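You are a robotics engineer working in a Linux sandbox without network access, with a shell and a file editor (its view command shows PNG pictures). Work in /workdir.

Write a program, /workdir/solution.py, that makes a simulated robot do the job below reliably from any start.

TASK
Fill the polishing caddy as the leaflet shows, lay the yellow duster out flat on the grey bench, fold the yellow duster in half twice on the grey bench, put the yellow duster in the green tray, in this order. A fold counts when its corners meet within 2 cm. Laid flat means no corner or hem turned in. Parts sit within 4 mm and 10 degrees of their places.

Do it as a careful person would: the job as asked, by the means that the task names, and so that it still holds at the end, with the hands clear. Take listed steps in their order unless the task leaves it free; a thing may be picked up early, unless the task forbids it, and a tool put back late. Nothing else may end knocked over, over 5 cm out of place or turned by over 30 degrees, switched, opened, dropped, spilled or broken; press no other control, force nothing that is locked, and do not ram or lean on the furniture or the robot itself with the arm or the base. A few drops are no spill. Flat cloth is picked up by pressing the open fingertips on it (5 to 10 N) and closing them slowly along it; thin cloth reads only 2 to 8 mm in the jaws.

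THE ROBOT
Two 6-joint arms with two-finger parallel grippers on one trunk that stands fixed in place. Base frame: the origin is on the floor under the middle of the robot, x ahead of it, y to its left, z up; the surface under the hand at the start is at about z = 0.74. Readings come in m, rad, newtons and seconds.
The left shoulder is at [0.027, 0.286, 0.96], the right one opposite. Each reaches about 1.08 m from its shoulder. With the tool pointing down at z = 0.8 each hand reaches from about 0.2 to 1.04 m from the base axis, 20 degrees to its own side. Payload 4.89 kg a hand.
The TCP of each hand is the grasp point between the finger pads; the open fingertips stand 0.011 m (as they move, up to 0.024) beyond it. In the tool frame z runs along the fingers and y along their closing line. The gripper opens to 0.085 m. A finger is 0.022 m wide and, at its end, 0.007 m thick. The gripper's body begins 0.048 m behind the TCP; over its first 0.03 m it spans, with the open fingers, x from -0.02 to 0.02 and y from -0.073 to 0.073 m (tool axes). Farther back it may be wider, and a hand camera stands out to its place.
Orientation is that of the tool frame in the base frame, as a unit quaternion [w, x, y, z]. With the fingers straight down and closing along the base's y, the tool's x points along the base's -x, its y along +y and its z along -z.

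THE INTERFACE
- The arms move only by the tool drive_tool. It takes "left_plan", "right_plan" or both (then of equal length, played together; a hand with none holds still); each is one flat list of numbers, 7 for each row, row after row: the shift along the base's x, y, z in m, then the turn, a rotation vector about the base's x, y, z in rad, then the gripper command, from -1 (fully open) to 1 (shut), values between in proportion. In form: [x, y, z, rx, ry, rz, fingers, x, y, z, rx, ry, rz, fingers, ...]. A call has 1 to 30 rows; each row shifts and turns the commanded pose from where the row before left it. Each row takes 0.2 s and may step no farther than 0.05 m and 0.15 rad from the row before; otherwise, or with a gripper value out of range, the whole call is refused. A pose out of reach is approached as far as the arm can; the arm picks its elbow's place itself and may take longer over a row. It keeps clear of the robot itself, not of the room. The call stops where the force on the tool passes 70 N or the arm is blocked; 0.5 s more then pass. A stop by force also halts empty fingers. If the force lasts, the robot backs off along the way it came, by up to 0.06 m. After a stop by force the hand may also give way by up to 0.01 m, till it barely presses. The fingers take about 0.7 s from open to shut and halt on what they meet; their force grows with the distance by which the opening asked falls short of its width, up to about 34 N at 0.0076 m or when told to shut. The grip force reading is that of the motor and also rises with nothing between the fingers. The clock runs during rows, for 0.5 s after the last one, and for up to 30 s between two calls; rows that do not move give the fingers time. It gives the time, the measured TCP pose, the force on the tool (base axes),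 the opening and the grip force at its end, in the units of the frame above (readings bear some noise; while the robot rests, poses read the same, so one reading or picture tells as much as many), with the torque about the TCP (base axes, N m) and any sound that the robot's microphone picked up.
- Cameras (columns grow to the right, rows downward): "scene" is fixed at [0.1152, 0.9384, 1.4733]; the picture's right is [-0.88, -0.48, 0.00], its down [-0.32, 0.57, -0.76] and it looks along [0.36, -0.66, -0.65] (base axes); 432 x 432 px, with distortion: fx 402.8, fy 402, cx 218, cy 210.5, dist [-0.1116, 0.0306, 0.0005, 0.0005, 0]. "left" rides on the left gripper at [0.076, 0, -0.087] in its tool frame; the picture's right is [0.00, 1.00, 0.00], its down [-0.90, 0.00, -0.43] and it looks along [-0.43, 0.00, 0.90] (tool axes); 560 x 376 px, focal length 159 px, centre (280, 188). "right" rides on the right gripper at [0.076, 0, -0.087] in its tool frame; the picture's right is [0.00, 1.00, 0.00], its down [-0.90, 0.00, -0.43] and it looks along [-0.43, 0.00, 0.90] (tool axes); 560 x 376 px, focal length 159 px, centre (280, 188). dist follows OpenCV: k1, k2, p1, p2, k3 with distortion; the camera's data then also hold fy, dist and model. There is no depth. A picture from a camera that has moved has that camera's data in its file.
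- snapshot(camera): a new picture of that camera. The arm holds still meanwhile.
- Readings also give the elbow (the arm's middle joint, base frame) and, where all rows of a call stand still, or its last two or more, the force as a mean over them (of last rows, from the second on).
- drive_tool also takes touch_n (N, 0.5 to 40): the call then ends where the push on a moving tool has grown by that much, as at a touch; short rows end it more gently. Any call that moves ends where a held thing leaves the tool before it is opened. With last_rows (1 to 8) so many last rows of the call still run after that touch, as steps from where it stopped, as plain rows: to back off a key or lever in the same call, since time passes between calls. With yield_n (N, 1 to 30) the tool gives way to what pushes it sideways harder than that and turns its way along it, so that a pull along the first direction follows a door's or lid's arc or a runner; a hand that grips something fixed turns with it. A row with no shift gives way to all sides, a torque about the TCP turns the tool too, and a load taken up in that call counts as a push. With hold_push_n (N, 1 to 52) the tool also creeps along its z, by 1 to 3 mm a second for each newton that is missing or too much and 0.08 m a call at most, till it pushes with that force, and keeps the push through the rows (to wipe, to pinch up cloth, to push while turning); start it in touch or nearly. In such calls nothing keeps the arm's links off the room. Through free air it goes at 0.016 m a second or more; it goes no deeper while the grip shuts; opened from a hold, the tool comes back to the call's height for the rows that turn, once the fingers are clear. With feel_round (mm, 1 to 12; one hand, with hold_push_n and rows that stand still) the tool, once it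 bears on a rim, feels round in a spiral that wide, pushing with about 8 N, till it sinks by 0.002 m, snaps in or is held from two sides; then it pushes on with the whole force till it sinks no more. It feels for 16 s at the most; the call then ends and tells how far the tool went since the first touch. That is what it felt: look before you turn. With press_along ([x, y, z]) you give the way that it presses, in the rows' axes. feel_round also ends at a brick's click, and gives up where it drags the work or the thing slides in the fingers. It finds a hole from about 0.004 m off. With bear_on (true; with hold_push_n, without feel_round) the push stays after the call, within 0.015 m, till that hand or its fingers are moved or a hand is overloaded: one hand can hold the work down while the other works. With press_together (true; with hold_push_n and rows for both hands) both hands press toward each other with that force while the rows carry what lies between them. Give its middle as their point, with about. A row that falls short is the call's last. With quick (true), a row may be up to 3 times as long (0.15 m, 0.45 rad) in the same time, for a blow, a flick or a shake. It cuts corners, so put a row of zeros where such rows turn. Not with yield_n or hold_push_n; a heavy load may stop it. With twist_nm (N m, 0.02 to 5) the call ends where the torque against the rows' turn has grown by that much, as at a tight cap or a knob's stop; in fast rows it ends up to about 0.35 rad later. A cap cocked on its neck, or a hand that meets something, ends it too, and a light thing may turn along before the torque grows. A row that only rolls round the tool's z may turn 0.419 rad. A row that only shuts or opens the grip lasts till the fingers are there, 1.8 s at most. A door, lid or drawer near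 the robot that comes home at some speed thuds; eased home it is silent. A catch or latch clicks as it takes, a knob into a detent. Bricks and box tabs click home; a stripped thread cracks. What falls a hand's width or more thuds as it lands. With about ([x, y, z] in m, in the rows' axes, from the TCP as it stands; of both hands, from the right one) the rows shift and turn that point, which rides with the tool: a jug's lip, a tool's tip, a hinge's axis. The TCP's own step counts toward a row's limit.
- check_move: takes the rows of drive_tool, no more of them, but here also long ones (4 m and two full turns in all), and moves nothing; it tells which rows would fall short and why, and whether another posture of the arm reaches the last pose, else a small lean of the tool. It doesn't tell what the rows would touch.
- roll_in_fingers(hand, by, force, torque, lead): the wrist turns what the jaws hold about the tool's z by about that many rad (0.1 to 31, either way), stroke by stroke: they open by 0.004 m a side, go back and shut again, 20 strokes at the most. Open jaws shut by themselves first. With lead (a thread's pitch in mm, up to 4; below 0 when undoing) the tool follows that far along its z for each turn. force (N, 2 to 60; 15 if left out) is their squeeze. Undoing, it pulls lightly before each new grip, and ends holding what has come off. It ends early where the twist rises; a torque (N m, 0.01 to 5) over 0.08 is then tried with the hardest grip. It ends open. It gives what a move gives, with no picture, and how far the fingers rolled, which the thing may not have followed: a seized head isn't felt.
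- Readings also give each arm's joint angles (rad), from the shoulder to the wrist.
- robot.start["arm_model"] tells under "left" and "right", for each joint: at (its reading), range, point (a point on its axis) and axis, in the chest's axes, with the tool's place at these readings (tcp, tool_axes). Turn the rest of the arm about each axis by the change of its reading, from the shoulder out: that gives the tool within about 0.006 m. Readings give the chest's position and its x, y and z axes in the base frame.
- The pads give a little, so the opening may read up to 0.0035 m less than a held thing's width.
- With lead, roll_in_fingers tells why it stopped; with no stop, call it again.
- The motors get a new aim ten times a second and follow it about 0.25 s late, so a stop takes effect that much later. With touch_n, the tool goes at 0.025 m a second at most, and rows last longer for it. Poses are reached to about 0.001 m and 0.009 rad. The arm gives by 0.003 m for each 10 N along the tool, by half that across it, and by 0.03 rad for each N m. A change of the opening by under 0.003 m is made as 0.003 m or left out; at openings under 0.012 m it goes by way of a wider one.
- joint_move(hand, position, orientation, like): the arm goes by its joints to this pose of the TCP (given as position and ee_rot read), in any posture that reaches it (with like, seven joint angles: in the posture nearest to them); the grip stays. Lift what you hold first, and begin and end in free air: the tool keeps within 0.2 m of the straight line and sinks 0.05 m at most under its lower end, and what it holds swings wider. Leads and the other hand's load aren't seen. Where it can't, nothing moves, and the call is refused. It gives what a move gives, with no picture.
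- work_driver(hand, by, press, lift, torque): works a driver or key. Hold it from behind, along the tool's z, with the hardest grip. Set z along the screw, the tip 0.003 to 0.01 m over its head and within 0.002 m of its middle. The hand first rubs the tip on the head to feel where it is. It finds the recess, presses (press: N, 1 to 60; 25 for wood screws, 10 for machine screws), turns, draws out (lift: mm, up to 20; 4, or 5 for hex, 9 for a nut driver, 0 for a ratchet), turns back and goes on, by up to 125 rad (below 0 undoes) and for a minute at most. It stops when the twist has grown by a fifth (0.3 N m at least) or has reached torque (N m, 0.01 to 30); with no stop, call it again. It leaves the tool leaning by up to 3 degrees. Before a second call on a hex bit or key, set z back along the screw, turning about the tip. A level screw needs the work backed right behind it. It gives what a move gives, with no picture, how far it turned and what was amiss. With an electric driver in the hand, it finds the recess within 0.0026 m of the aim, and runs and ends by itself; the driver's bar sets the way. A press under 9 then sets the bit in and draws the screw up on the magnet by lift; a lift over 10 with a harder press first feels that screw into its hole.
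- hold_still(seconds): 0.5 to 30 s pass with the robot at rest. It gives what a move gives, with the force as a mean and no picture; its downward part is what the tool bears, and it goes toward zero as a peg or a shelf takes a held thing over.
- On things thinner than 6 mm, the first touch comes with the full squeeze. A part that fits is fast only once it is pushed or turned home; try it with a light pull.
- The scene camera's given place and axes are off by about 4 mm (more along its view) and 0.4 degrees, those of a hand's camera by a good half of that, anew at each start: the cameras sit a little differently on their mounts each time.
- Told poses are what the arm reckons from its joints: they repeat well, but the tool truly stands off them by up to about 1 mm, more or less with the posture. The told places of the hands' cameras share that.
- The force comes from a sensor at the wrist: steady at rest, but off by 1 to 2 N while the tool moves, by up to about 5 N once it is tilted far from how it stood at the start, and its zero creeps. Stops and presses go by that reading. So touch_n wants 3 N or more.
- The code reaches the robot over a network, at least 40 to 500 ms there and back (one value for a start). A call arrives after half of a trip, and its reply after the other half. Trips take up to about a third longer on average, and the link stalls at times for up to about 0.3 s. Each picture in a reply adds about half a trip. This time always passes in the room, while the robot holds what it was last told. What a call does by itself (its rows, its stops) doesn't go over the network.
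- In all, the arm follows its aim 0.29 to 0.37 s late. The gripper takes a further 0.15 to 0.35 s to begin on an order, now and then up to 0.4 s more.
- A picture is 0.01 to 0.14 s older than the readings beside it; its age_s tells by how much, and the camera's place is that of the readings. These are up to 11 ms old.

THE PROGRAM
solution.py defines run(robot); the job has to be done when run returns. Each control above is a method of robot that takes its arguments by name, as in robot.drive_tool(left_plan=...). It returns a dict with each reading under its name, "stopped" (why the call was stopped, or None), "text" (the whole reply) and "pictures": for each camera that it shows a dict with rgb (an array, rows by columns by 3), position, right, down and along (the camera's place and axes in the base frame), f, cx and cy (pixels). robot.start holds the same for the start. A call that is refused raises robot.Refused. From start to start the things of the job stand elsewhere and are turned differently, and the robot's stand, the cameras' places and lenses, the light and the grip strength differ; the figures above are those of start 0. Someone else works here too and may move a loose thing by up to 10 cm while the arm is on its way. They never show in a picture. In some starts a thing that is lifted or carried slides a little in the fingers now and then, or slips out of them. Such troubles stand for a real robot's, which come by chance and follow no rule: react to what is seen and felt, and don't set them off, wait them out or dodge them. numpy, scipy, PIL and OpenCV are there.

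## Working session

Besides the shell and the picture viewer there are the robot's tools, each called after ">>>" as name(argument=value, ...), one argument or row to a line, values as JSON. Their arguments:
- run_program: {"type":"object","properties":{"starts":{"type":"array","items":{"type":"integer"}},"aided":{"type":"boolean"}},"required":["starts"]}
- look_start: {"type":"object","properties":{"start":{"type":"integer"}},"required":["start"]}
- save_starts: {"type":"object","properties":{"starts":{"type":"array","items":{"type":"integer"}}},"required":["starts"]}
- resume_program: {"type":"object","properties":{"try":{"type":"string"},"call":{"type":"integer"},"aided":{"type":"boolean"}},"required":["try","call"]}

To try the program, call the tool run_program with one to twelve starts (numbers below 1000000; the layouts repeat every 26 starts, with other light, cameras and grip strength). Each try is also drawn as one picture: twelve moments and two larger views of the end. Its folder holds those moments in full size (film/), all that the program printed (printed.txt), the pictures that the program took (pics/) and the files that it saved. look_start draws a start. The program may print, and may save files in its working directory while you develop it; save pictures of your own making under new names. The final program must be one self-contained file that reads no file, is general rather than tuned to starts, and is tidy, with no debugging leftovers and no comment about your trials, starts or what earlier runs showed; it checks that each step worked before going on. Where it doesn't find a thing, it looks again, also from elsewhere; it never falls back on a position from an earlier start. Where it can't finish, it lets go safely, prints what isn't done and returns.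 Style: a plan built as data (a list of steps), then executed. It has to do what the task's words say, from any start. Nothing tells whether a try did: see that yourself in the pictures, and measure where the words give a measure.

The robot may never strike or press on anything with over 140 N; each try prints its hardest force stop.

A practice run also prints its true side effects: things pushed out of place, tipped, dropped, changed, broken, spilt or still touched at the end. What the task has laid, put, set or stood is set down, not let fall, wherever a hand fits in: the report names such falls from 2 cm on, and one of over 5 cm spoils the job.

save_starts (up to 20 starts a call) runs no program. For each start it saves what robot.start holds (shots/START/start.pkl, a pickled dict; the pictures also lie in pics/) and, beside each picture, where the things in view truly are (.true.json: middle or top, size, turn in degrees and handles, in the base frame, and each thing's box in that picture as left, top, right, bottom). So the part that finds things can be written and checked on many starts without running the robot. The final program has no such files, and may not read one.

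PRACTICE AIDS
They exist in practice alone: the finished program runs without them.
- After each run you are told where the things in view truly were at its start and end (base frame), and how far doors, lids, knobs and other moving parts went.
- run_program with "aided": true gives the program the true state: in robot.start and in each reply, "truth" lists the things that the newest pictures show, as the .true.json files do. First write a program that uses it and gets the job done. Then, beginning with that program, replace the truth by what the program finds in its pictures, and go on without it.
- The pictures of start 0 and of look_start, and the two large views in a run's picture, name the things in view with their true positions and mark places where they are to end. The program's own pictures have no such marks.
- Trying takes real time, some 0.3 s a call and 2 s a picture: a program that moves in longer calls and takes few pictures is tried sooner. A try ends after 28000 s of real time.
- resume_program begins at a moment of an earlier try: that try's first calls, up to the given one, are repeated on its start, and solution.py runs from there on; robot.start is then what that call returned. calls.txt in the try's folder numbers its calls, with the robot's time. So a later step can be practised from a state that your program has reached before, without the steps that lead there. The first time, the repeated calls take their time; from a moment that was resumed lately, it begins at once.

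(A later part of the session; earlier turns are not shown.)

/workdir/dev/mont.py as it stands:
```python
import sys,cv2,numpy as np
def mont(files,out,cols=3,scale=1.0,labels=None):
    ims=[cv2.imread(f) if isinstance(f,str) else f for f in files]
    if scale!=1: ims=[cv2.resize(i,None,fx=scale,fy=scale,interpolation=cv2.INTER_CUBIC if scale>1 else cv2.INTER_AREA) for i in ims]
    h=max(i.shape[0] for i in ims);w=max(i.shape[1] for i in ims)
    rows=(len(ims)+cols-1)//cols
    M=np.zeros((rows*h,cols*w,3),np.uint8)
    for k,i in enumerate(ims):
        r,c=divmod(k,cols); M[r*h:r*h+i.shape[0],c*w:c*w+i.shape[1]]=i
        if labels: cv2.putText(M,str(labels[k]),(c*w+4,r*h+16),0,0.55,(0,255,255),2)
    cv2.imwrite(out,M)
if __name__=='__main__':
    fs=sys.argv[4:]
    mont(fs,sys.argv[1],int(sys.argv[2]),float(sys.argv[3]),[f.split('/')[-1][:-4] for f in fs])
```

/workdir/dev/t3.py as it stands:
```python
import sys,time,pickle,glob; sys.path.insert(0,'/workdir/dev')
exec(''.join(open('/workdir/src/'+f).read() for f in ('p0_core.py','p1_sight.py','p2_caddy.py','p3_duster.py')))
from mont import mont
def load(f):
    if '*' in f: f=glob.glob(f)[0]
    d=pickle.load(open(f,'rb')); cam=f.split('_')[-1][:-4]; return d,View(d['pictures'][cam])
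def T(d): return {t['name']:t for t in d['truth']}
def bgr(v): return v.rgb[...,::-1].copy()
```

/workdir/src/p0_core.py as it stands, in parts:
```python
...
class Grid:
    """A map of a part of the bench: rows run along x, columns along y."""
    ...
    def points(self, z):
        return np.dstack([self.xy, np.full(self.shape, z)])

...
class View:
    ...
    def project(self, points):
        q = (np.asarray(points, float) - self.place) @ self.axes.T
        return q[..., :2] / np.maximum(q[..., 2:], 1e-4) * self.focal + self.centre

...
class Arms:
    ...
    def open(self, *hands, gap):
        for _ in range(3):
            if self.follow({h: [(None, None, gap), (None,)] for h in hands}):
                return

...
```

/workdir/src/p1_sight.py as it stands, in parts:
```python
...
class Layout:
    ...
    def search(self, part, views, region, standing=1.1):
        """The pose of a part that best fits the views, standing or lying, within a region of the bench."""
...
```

View /workdir/view/b.png

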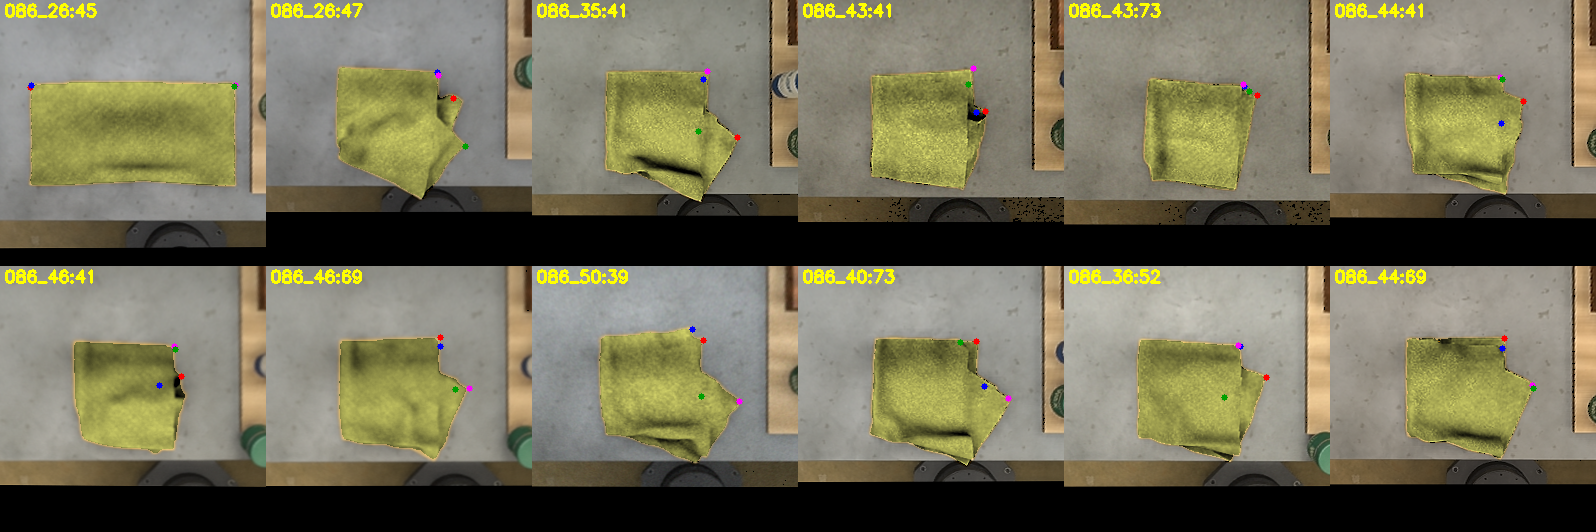

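View /workdir/view/a.png

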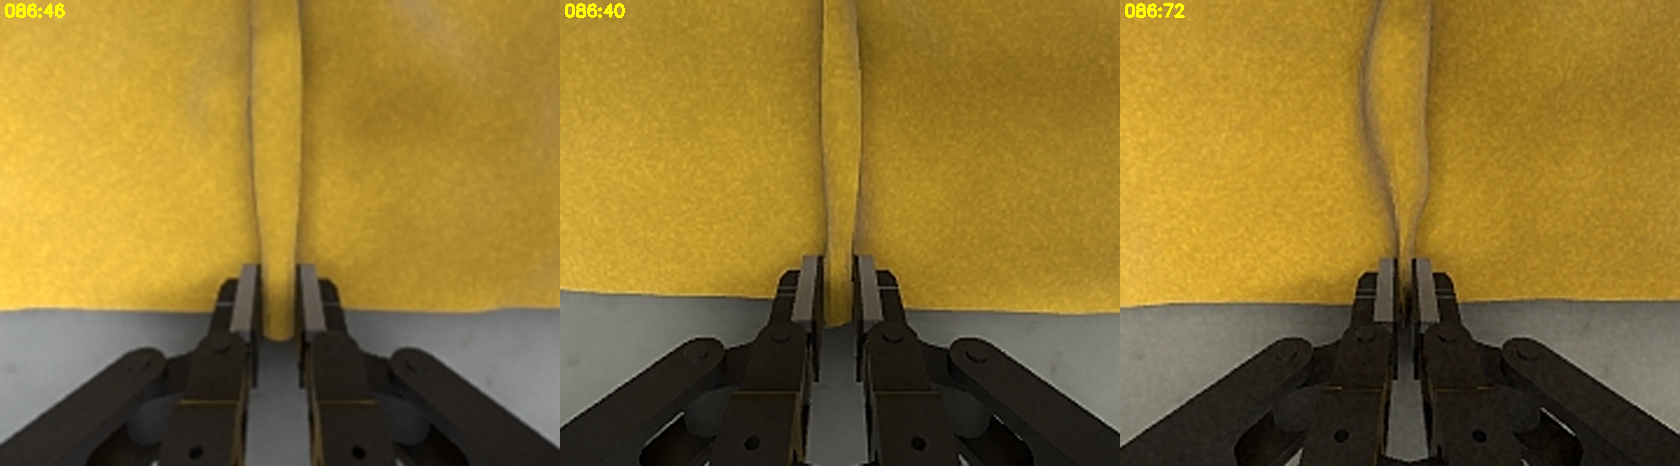

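```bash
cd /workdir && cat dev/story.py | head -60; python dev/story.py 0 '086_start27' '086_start33' '086_start37' '086_start42' '086_start40' 2>&1 | tail -12 | cut -c1-400
```

```text
import sys,re
exec(open('/workdir/dev/t3.py').read())
def story(run):
    out=[];ims=[];last=None;names=[]
    for l in open(run+'/log.txt'):
        l=l.strip()
        m=re.search(r'snap(\d+) ?(open=\S+)?',l)
        if l.startswith('#') and 'snapshot' in l: last=re.search(r' snap(\d+)',l).group(1); op=re.search(r'open=(\S+)',l); op=op and op.group(1)
        if l.startswith('#') and 'STOP' in l and 'as much as was asked' not in l: out.append('[STOP '+l.split('STOP')[1][14:70]+']')
        if l.startswith("< outline_in"): out.append(f'({last}:{op})'); ims.append(last)
        elif l.startswith(('< hanging','< spread')): out.append(l[2:3].upper()+'='+l.split()[-1][:5])
        elif l.startswith(('< scoop','< turn_end')): out.append(l[2:])
        elif l.startswith('< pinch'): out.append('pinch '+' '.join(x for x in l.split()[2:] if x!='True' and (x=='False' or float(x)<0.02)))
        elif l.startswith('!!') and not l.startswith(('!! uncover',)): out.append(l)
        elif l.startswith(('> take_ends','> shake','> fold','> put','> slide','> let_go','> smooth','> stroke','> stretch')): out.append('|'+l[2:].upper())
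    return ' '.join(out),ims
def top(run,k,size=0.56,px=200,origin=None):
    d,v=load(f'{run}/snap{int(k):03d}*'); t=T(d).get('yellow duster')
    c=np.array(t['centre'][:2]) if origin is None else origin
    g=Grid(c-size/2,c+size/2,size/px); im=v.sample(bgr(v),g.points(0.742))
    if t:
        for i,o in enumerate(t['own_corners']):
            p=g.index(o)[::-1].round().astype(int); cv2.circle(im,tuple(p.tolist()),3,[(0,0,255),(255,0,0),(255,0,255),(0,160,0)][i],-1 if o[2]<0.75 else 1)
    return im[::-1,::-1].copy()
if __name__=='__main__':
    ims=[];lab=[]
    for r in sys.argv[2:]:
        for run in sorted(glob.glob('runs/'+r)):
            s,ks=story(run); print(run[5:],s,'\n')
            n=int(sys.argv[1])
            if n:
                ks=ks[:n]; ims+=[top(run,k,0.5,170) for k in ks]+[np.zeros((171,171,3),np.uint8)]*(-len(ks)%9); lab+=[run.split('start')[1]+':'+k.lstrip('0') for k in ks]+['']*(-len(ks)%9)
    if ims: mont(ims,'view/a.png',9,1,lab)
086_start27 |SLIDE_TRAY (017:0.26) |TAKE_ENDS (018:0.26) pinch 0.0035 H=0.295 H=0.321 H=0.337 H=0.351 H=0.355 (024:0.38) pinch 0.0035 0.0024 S=0.299 (025:0.26) (026:0.26) !! take_tips  the other hand is in the way (027:0.26) (028:0.28) |TAKE_ENDS (029:0.28) pinch 0.0018 H=0.387 H=0.397 H=0.401 H=0.373 H=0.347 (035:0.28) pinch 0.0018 0.0024 [STOP w 23 (right hand): the force on the tool passed its 

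086_start33 |SLIDE_TRAY (017:0.19) |TAKE_ENDS (018:0.19) pinch 0.0043 H=0.281 H=0.283 H=0.297 H=0.313 H=0.301 (024:0.25) pinch 0.0025 0.0031 S=0.336 (025:0.56) (026:0.56) pinch 0.0025 0.0031 S=0.214 (027:0.42) (028:0.44) |TAKE_ENDS (029:0.44) pinch 0.0037 H=0.337 H=0.313 H=0.327 H=0.325 H=0.367 (035:0.25) pinch 0.0037 0.0025 S=0.333 (036:0.29) (037:0.29) pinch 0.0028 0.0025 S=0.221 (038:0.39) (039

086_start37 |SLIDE_TRAY (017:0.2) |TAKE_ENDS (018:0.2) pinch 0.0099 H=0.365 H=0.369 H=0.415 H=0.387 H=0.363 (024:0.27) pinch 0.0029 0.0026 S=0.420 (025:0.45) (026:0.45) pinch 0.0019 0.0026 S=0.278 (027:0.71) (028:0.72) |SHAKE_OUT [STOP w 16 (right hand): the force on the tool passed its limi] !! pinch  stopped in row 16 (right hand): the force on the tool passed its limit at 70 N (the readings are

086_start42 |SLIDE_TRAY (017:0.19) |TAKE_ENDS (018:0.19) pinch 0.0029 H=0.321 H=0.333 H=0.345 H=0.369 H=0.311 (024:0.36) pinch 0.0029 0.0025 S=0.342 (025:0.42) (026:0.42) pinch 0.0036 0.0025 S=0.258 (027:0.31) (028:0.32) |TAKE_ENDS (029:0.32) pinch 0.0025 H=0.347 H=0.415 H=0.369 H=0.361 H=0.351 (035:0.24) !! take_tips  the other hand is in the way !! take_ends  the other hand is in the way !! lay_

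086_start40 |SLIDE_TRAY (017:0.2) |TAKE_ENDS (018:0.2) pinch 0.0024 H=0.341 H=0.353 H=0.355 H=0.359 H=0.341 (024:0.33) pinch 0.0024 0.0024 S=0.348 (025:0.45) (026:0.45) pinch 0.0024 0.0024 S=0.249 (027:0.34) (028:0.35) |TAKE_ENDS (029:0.35) pinch 0.0041 H=0.335 H=0.343 H=0.331 H=0.367 H=0.351 (035:0.31) pinch 0.0041 0.0019 S=0.366 (036:0.45) (037:0.45) pinch 0.0024 0.0019 S=0.276 (038:0.68) (039:0
```

View /workdir/view/a.png

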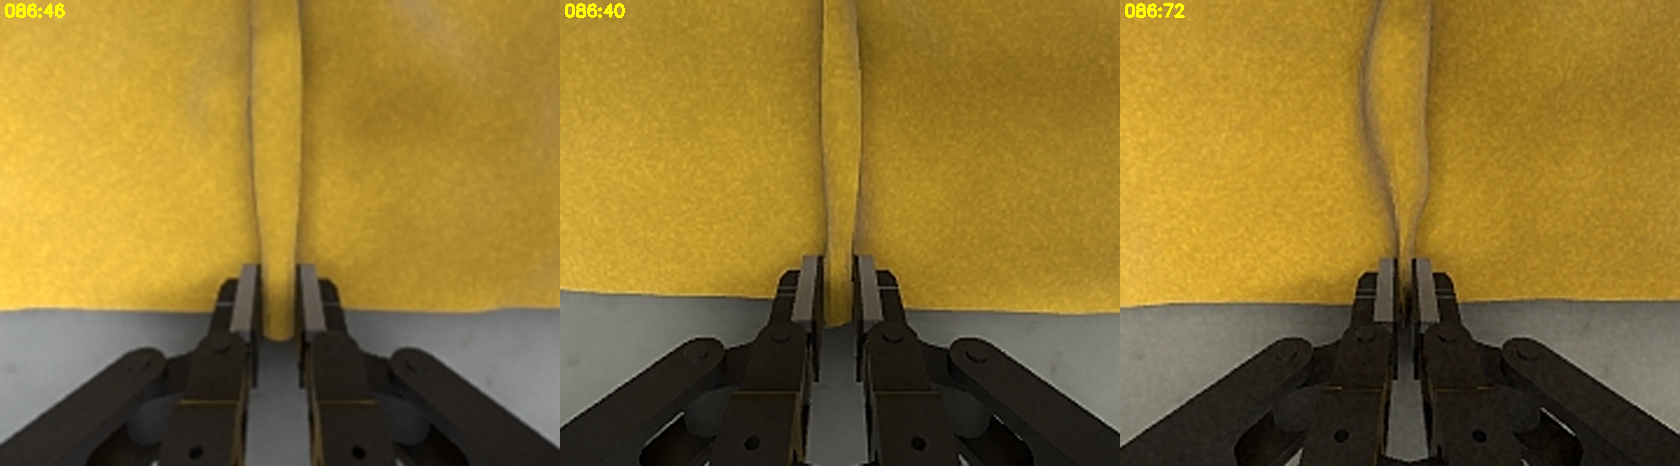

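```bash
cd /workdir && python dev/story.py 18 '086_start33' '086_start37' '086_start42' '086_start40' 2>&1 | sed -E 's/H=[0-9.]+ //g' | cut -c1-1300
```

```text
086_start33 |SLIDE_TRAY (017:0.19) |TAKE_ENDS (018:0.19) pinch 0.0043 (024:0.25) pinch 0.0025 0.0031 S=0.336 (025:0.56) (026:0.56) pinch 0.0025 0.0031 S=0.214 (027:0.42) (028:0.44) |TAKE_ENDS (029:0.44) pinch 0.0037 (035:0.25) pinch 0.0037 0.0025 S=0.333 (036:0.29) (037:0.29) pinch 0.0028 0.0025 S=0.221 (038:0.39) (039:0.42) |TAKE_ENDS (040:0.42) pinch 0.0025 (046:0.35) pinch 0.0025 0.0025 S=0.358 (047:0.32) (048:0.32) !! take_tips  the other hand is in the way (049:0.31) (050:0.32) |TAKE_ENDS (051:0.32) pinch 0.0031 (057:0.3) pinch 0.0028 0.0025 S=0.316 (058:0.34) (059:0.34) pinch 0.0025 0.0025 S=0.262 (060:0.49) (061:0.51) (062:0.51) pinch 0.0025 0.0028 S=0.232 

086_start37 |SLIDE_TRAY (017:0.2) |TAKE_ENDS (018:0.2) pinch 0.0099 (024:0.27) pinch 0.0029 0.0026 S=0.420 (025:0.45) (026:0.45) pinch 0.0019 0.0026 S=0.278 (027:0.71) (028:0.72) |SHAKE_OUT [STOP w 16 (right hand): the force on the tool passed its limi] !! pinch  stopped in row 16 (right hand): the force on the tool passed its limit at 70 N (the readings are from after the stop); the commanded pose is now the measured one !! shake_out  stopped in row 16 (right hand): the force on the tool passed its limit at 70 N (the readings are from after the stop); the commanded pose is now the measured one !! lay_flat  stopped in row 16 (right hand): the force on the tool passed its limit at 70 N (the readings are from after the stop); the commanded pose is now the measured one |LET_GO (032:0.72) |SHAKE_OUT pinch False 0.0026 0.0 !! shake_out  the corners could not be pinched !! lay_flat  the corners could not be pinched |LET_GO (036:0.21) |TAKE_ENDS (037:0.21) pinch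 0.0032 (043:0.3) pinch 0.0032 0.0026 S=0.385 (044:0.46) (045:0.46) pinch 0.0026 0.0026 S=0.212 (046:0.3) (047:0.3) |TAKE_ENDS (048:0.3) pinch 0.0019 (054:0.23) pinch 0.0019 0.0019 S=0.330 (055:0.37) (056:0.37) pinch 0.0029 0.0019 S=0.271 (057:0.33) (058:0.33) |TAKE_ENDS (059:0.33) pinch 0.0019 (065:0.26) pinch 0.0016 0.0026 S=0.

086_start42 |SLIDE_TRAY (017:0.19) |TAKE_ENDS (018:0.19) pinch 0.0029 (024:0.36) pinch 0.0029 0.0025 S=0.342 (025:0.42) (026:0.42) pinch 0.0036 0.0025 S=0.258 (027:0.31) (028:0.32) |TAKE_ENDS (029:0.32) pinch 0.0025 (035:0.24) !! take_tips  the other hand is in the way !! take_ends  the other hand is in the way !! lay_flat  the other hand is in the way |LET_GO (039:0.23) |TAKE_ENDS (040:0.23) pinch 0.0025 (046:0.4) pinch 0.0025 0.0025 S=0.315 (047:0.31) (048:0.31) pinch 0.0015 0.0025 (049:0.31) pinch 0.0032 0.0025 S=0.247 (050:0.41) (051:0.42) |TAKE_ENDS (052:0.42) pinch 0.0029 (058:0.47) pinch 0.0029 0.0025 [STOP w 22 (right hand): the force on the tool passed its limi] !! spread  stopped in row 22 (right hand): the force on the tool passed its limit at 73 N (the readings are from after the stop); the commanded pose is now the measured one !! lay_flat  stopped in row 22 (right hand): the force on the tool passed its limit at 73 N (the readings are from after the stop); the commanded pose is now the measured one |LET_GO (062:0.35) |TAKE_ENDS (063:0.35) pinch 0.0029 (069:0.35) pinch 0.0032 0.0029 

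086_start40 |SLIDE_TRAY (017:0.2) |TAKE_ENDS (018:0.2) pinch 0.0024 (024:0.33) pinch 0.0024 0.0024 S=0.348 (025:0.45) (026:0.45) pinch 0.0024 0.0024 S=0.249 (027:0.34) (028:0.35) |TAKE_ENDS (029:0.35) pinch 0.0041 (035:0.31) pinch 0.0041 0.0019 S=0.366 (036:0.45) (037:0.45) pinch 0.0024 0.0019 S=0.276 (038:0.68) (039:0.69) |SHAKE_OUT pinch 0.0024 0.0024 S=0.284 (040:0.75) (041:1.0) |SMOOTH_CORNERS (042:1.0) (043:1.0) (044:1.0) (045:1.0) |STROKE (046:1.0) |STRETCH (047:1.0) (048:1.0) (049:1.0) |SHAKE_OUT pinch 0.0024 0.0024 S=0.290 (050:0.76) (051:1.0) (052:1.0) (053:1.0) (054:1.0) (055:1.0) |STROKE (056:1.0) (057:1.0) |STRETCH (058:1.0) (059:1.0) (060:1.0) |SHAKE_OUT pinch 0.0024 0.0024 S=0.285 (061:0.77) (062:1.0) (063:1.0) (064:1.0) (065:1.0) (066:1.0) (067:1.0) (068:1.0) |FOLD_ONCE (069:1.0) pinch 0.0024 0.0024 (070:0.52) |FOLD_AGAIN (071:0.52) pinch 0.0024 0.0089 (073:0.31) !! fold_again  the second fold is not even |LET_GO (077:0.31) |TAKE_ENDS (078:0.31) pinch 0.0043 
```

View /workdir/view/a.png

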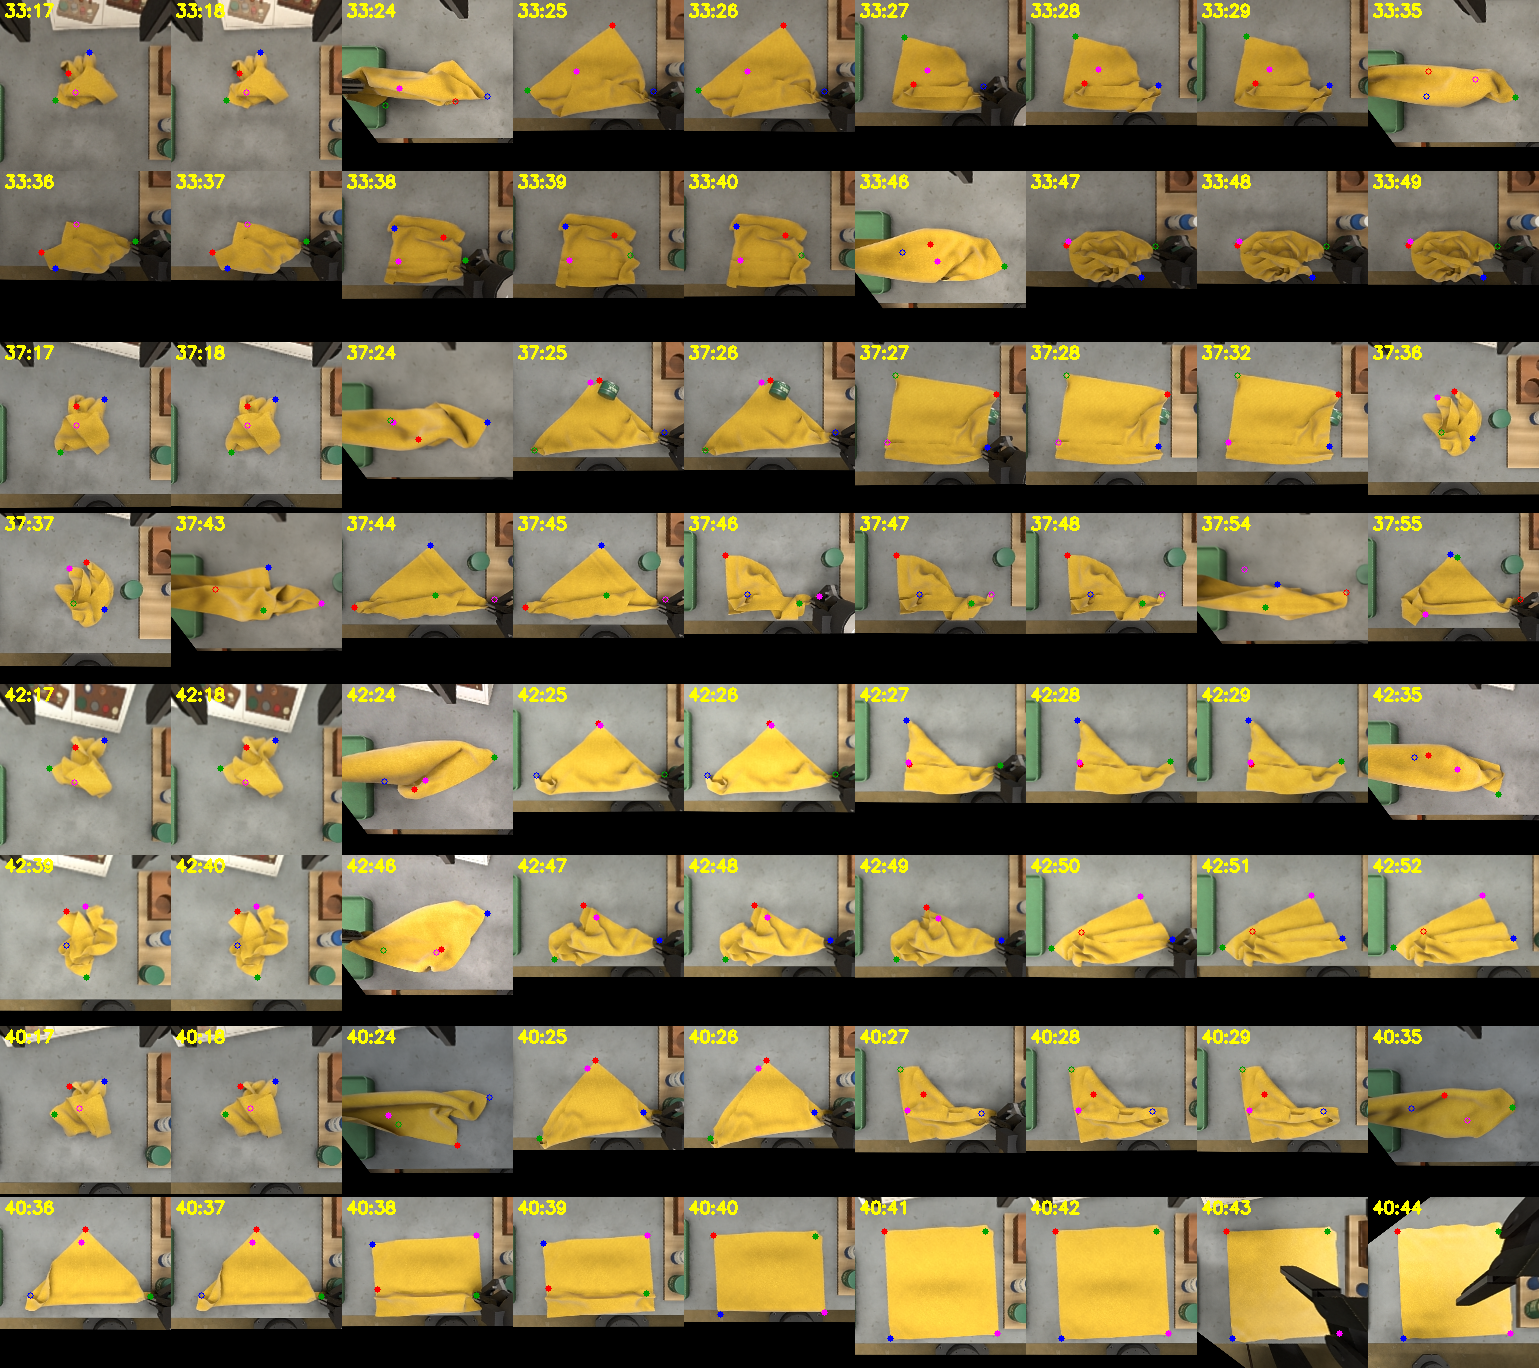

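```bash
cd /workdir && python - <<'EOF'
import glob,re,ast,numpy as np
seen=set(); out=[]
for f in sorted(glob.glob('runs/0[4-8]*/log.txt')):
    for l in open(f):
        m=re.search(r'open=(\S+) top=(\S+) own=(\[\[.*\]\])',l)
        if not m or float(m.group(1))<0.9: continue
        o=np.array(ast.literal_eval(m.group(3)))
        for i in range(4):
            r=[j for j in range(4) if j!=i]
            for k in r:
                a,b=[j for j in r if j!=k]; u=o[a,:2]-o[k,:2]; v=o[b,:2]-o[k,:2]
                if abs(np.linalg.norm(u)-0.316)<0.004 and abs(np.linalg.norm(v)-0.316)<0.004 and abs(u@v)<0.002 and o[r,2].max()<0.747:
                    d=o[k,:2]+u+v-o[i,:2]; t=(round(d@u/0.316*1000),round(d@v/0.316*1000),round(o[i,2]*1000-741))
                    if max(t[:2])>7 and (f,i,t[0]//4,t[1]//4) not in seen: seen.add((f,i,t[0]//4,t[1]//4)); out.append(t)
print(sorted(out))
EOF
python - <<'EOF'
exec(open('/workdir/dev/t3.py').read())
ims=[];lab=[]
for r,k in (('086_start26',46),('086_start35',40),('086_start44',40),('086_start46',40)):
    d,v=load(f'runs/{r}/snap{k:03d}*'); t=T(d)['yellow duster']; c=np.array(d['left_position'][:2])+(-0.04,0)
    g=Grid(c-0.04,c+0.04,0.0002); p=v.project(g.points(t['top_z']-0.001)).astype(np.float32)
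    im=cv2.remap(bgr(v),p[...,0],p[...,1],cv2.INTER_CUBIC)
    for x in range(0,400,25): cv2.line(im,(x,0),(x,8 if x%50 else 16),(0,0,0),1)
    ims.append(im); lab.append(f"{r[-2:]} top {t['top_z']}")
mont(ims,'view/a.png',4,1,lab)
EOF
```

```text
[(1, 8, 6), (5, 8, 23), (7, 12, 21), (7, 12, 21), (8, -1, 3), (9, 2, 0), (9, 10, 10), (9, 12, 13), (10, 1, 7), (10, 5, -7), (11, 11, 11), (11, 11, 11), (15, 5, -7), (15, 14, 12), (16, 14, 0), (16, 18, 0), (16, 31, 0), (17, 15, 16), (17, 26, 22), (22, 30, 11)]
```

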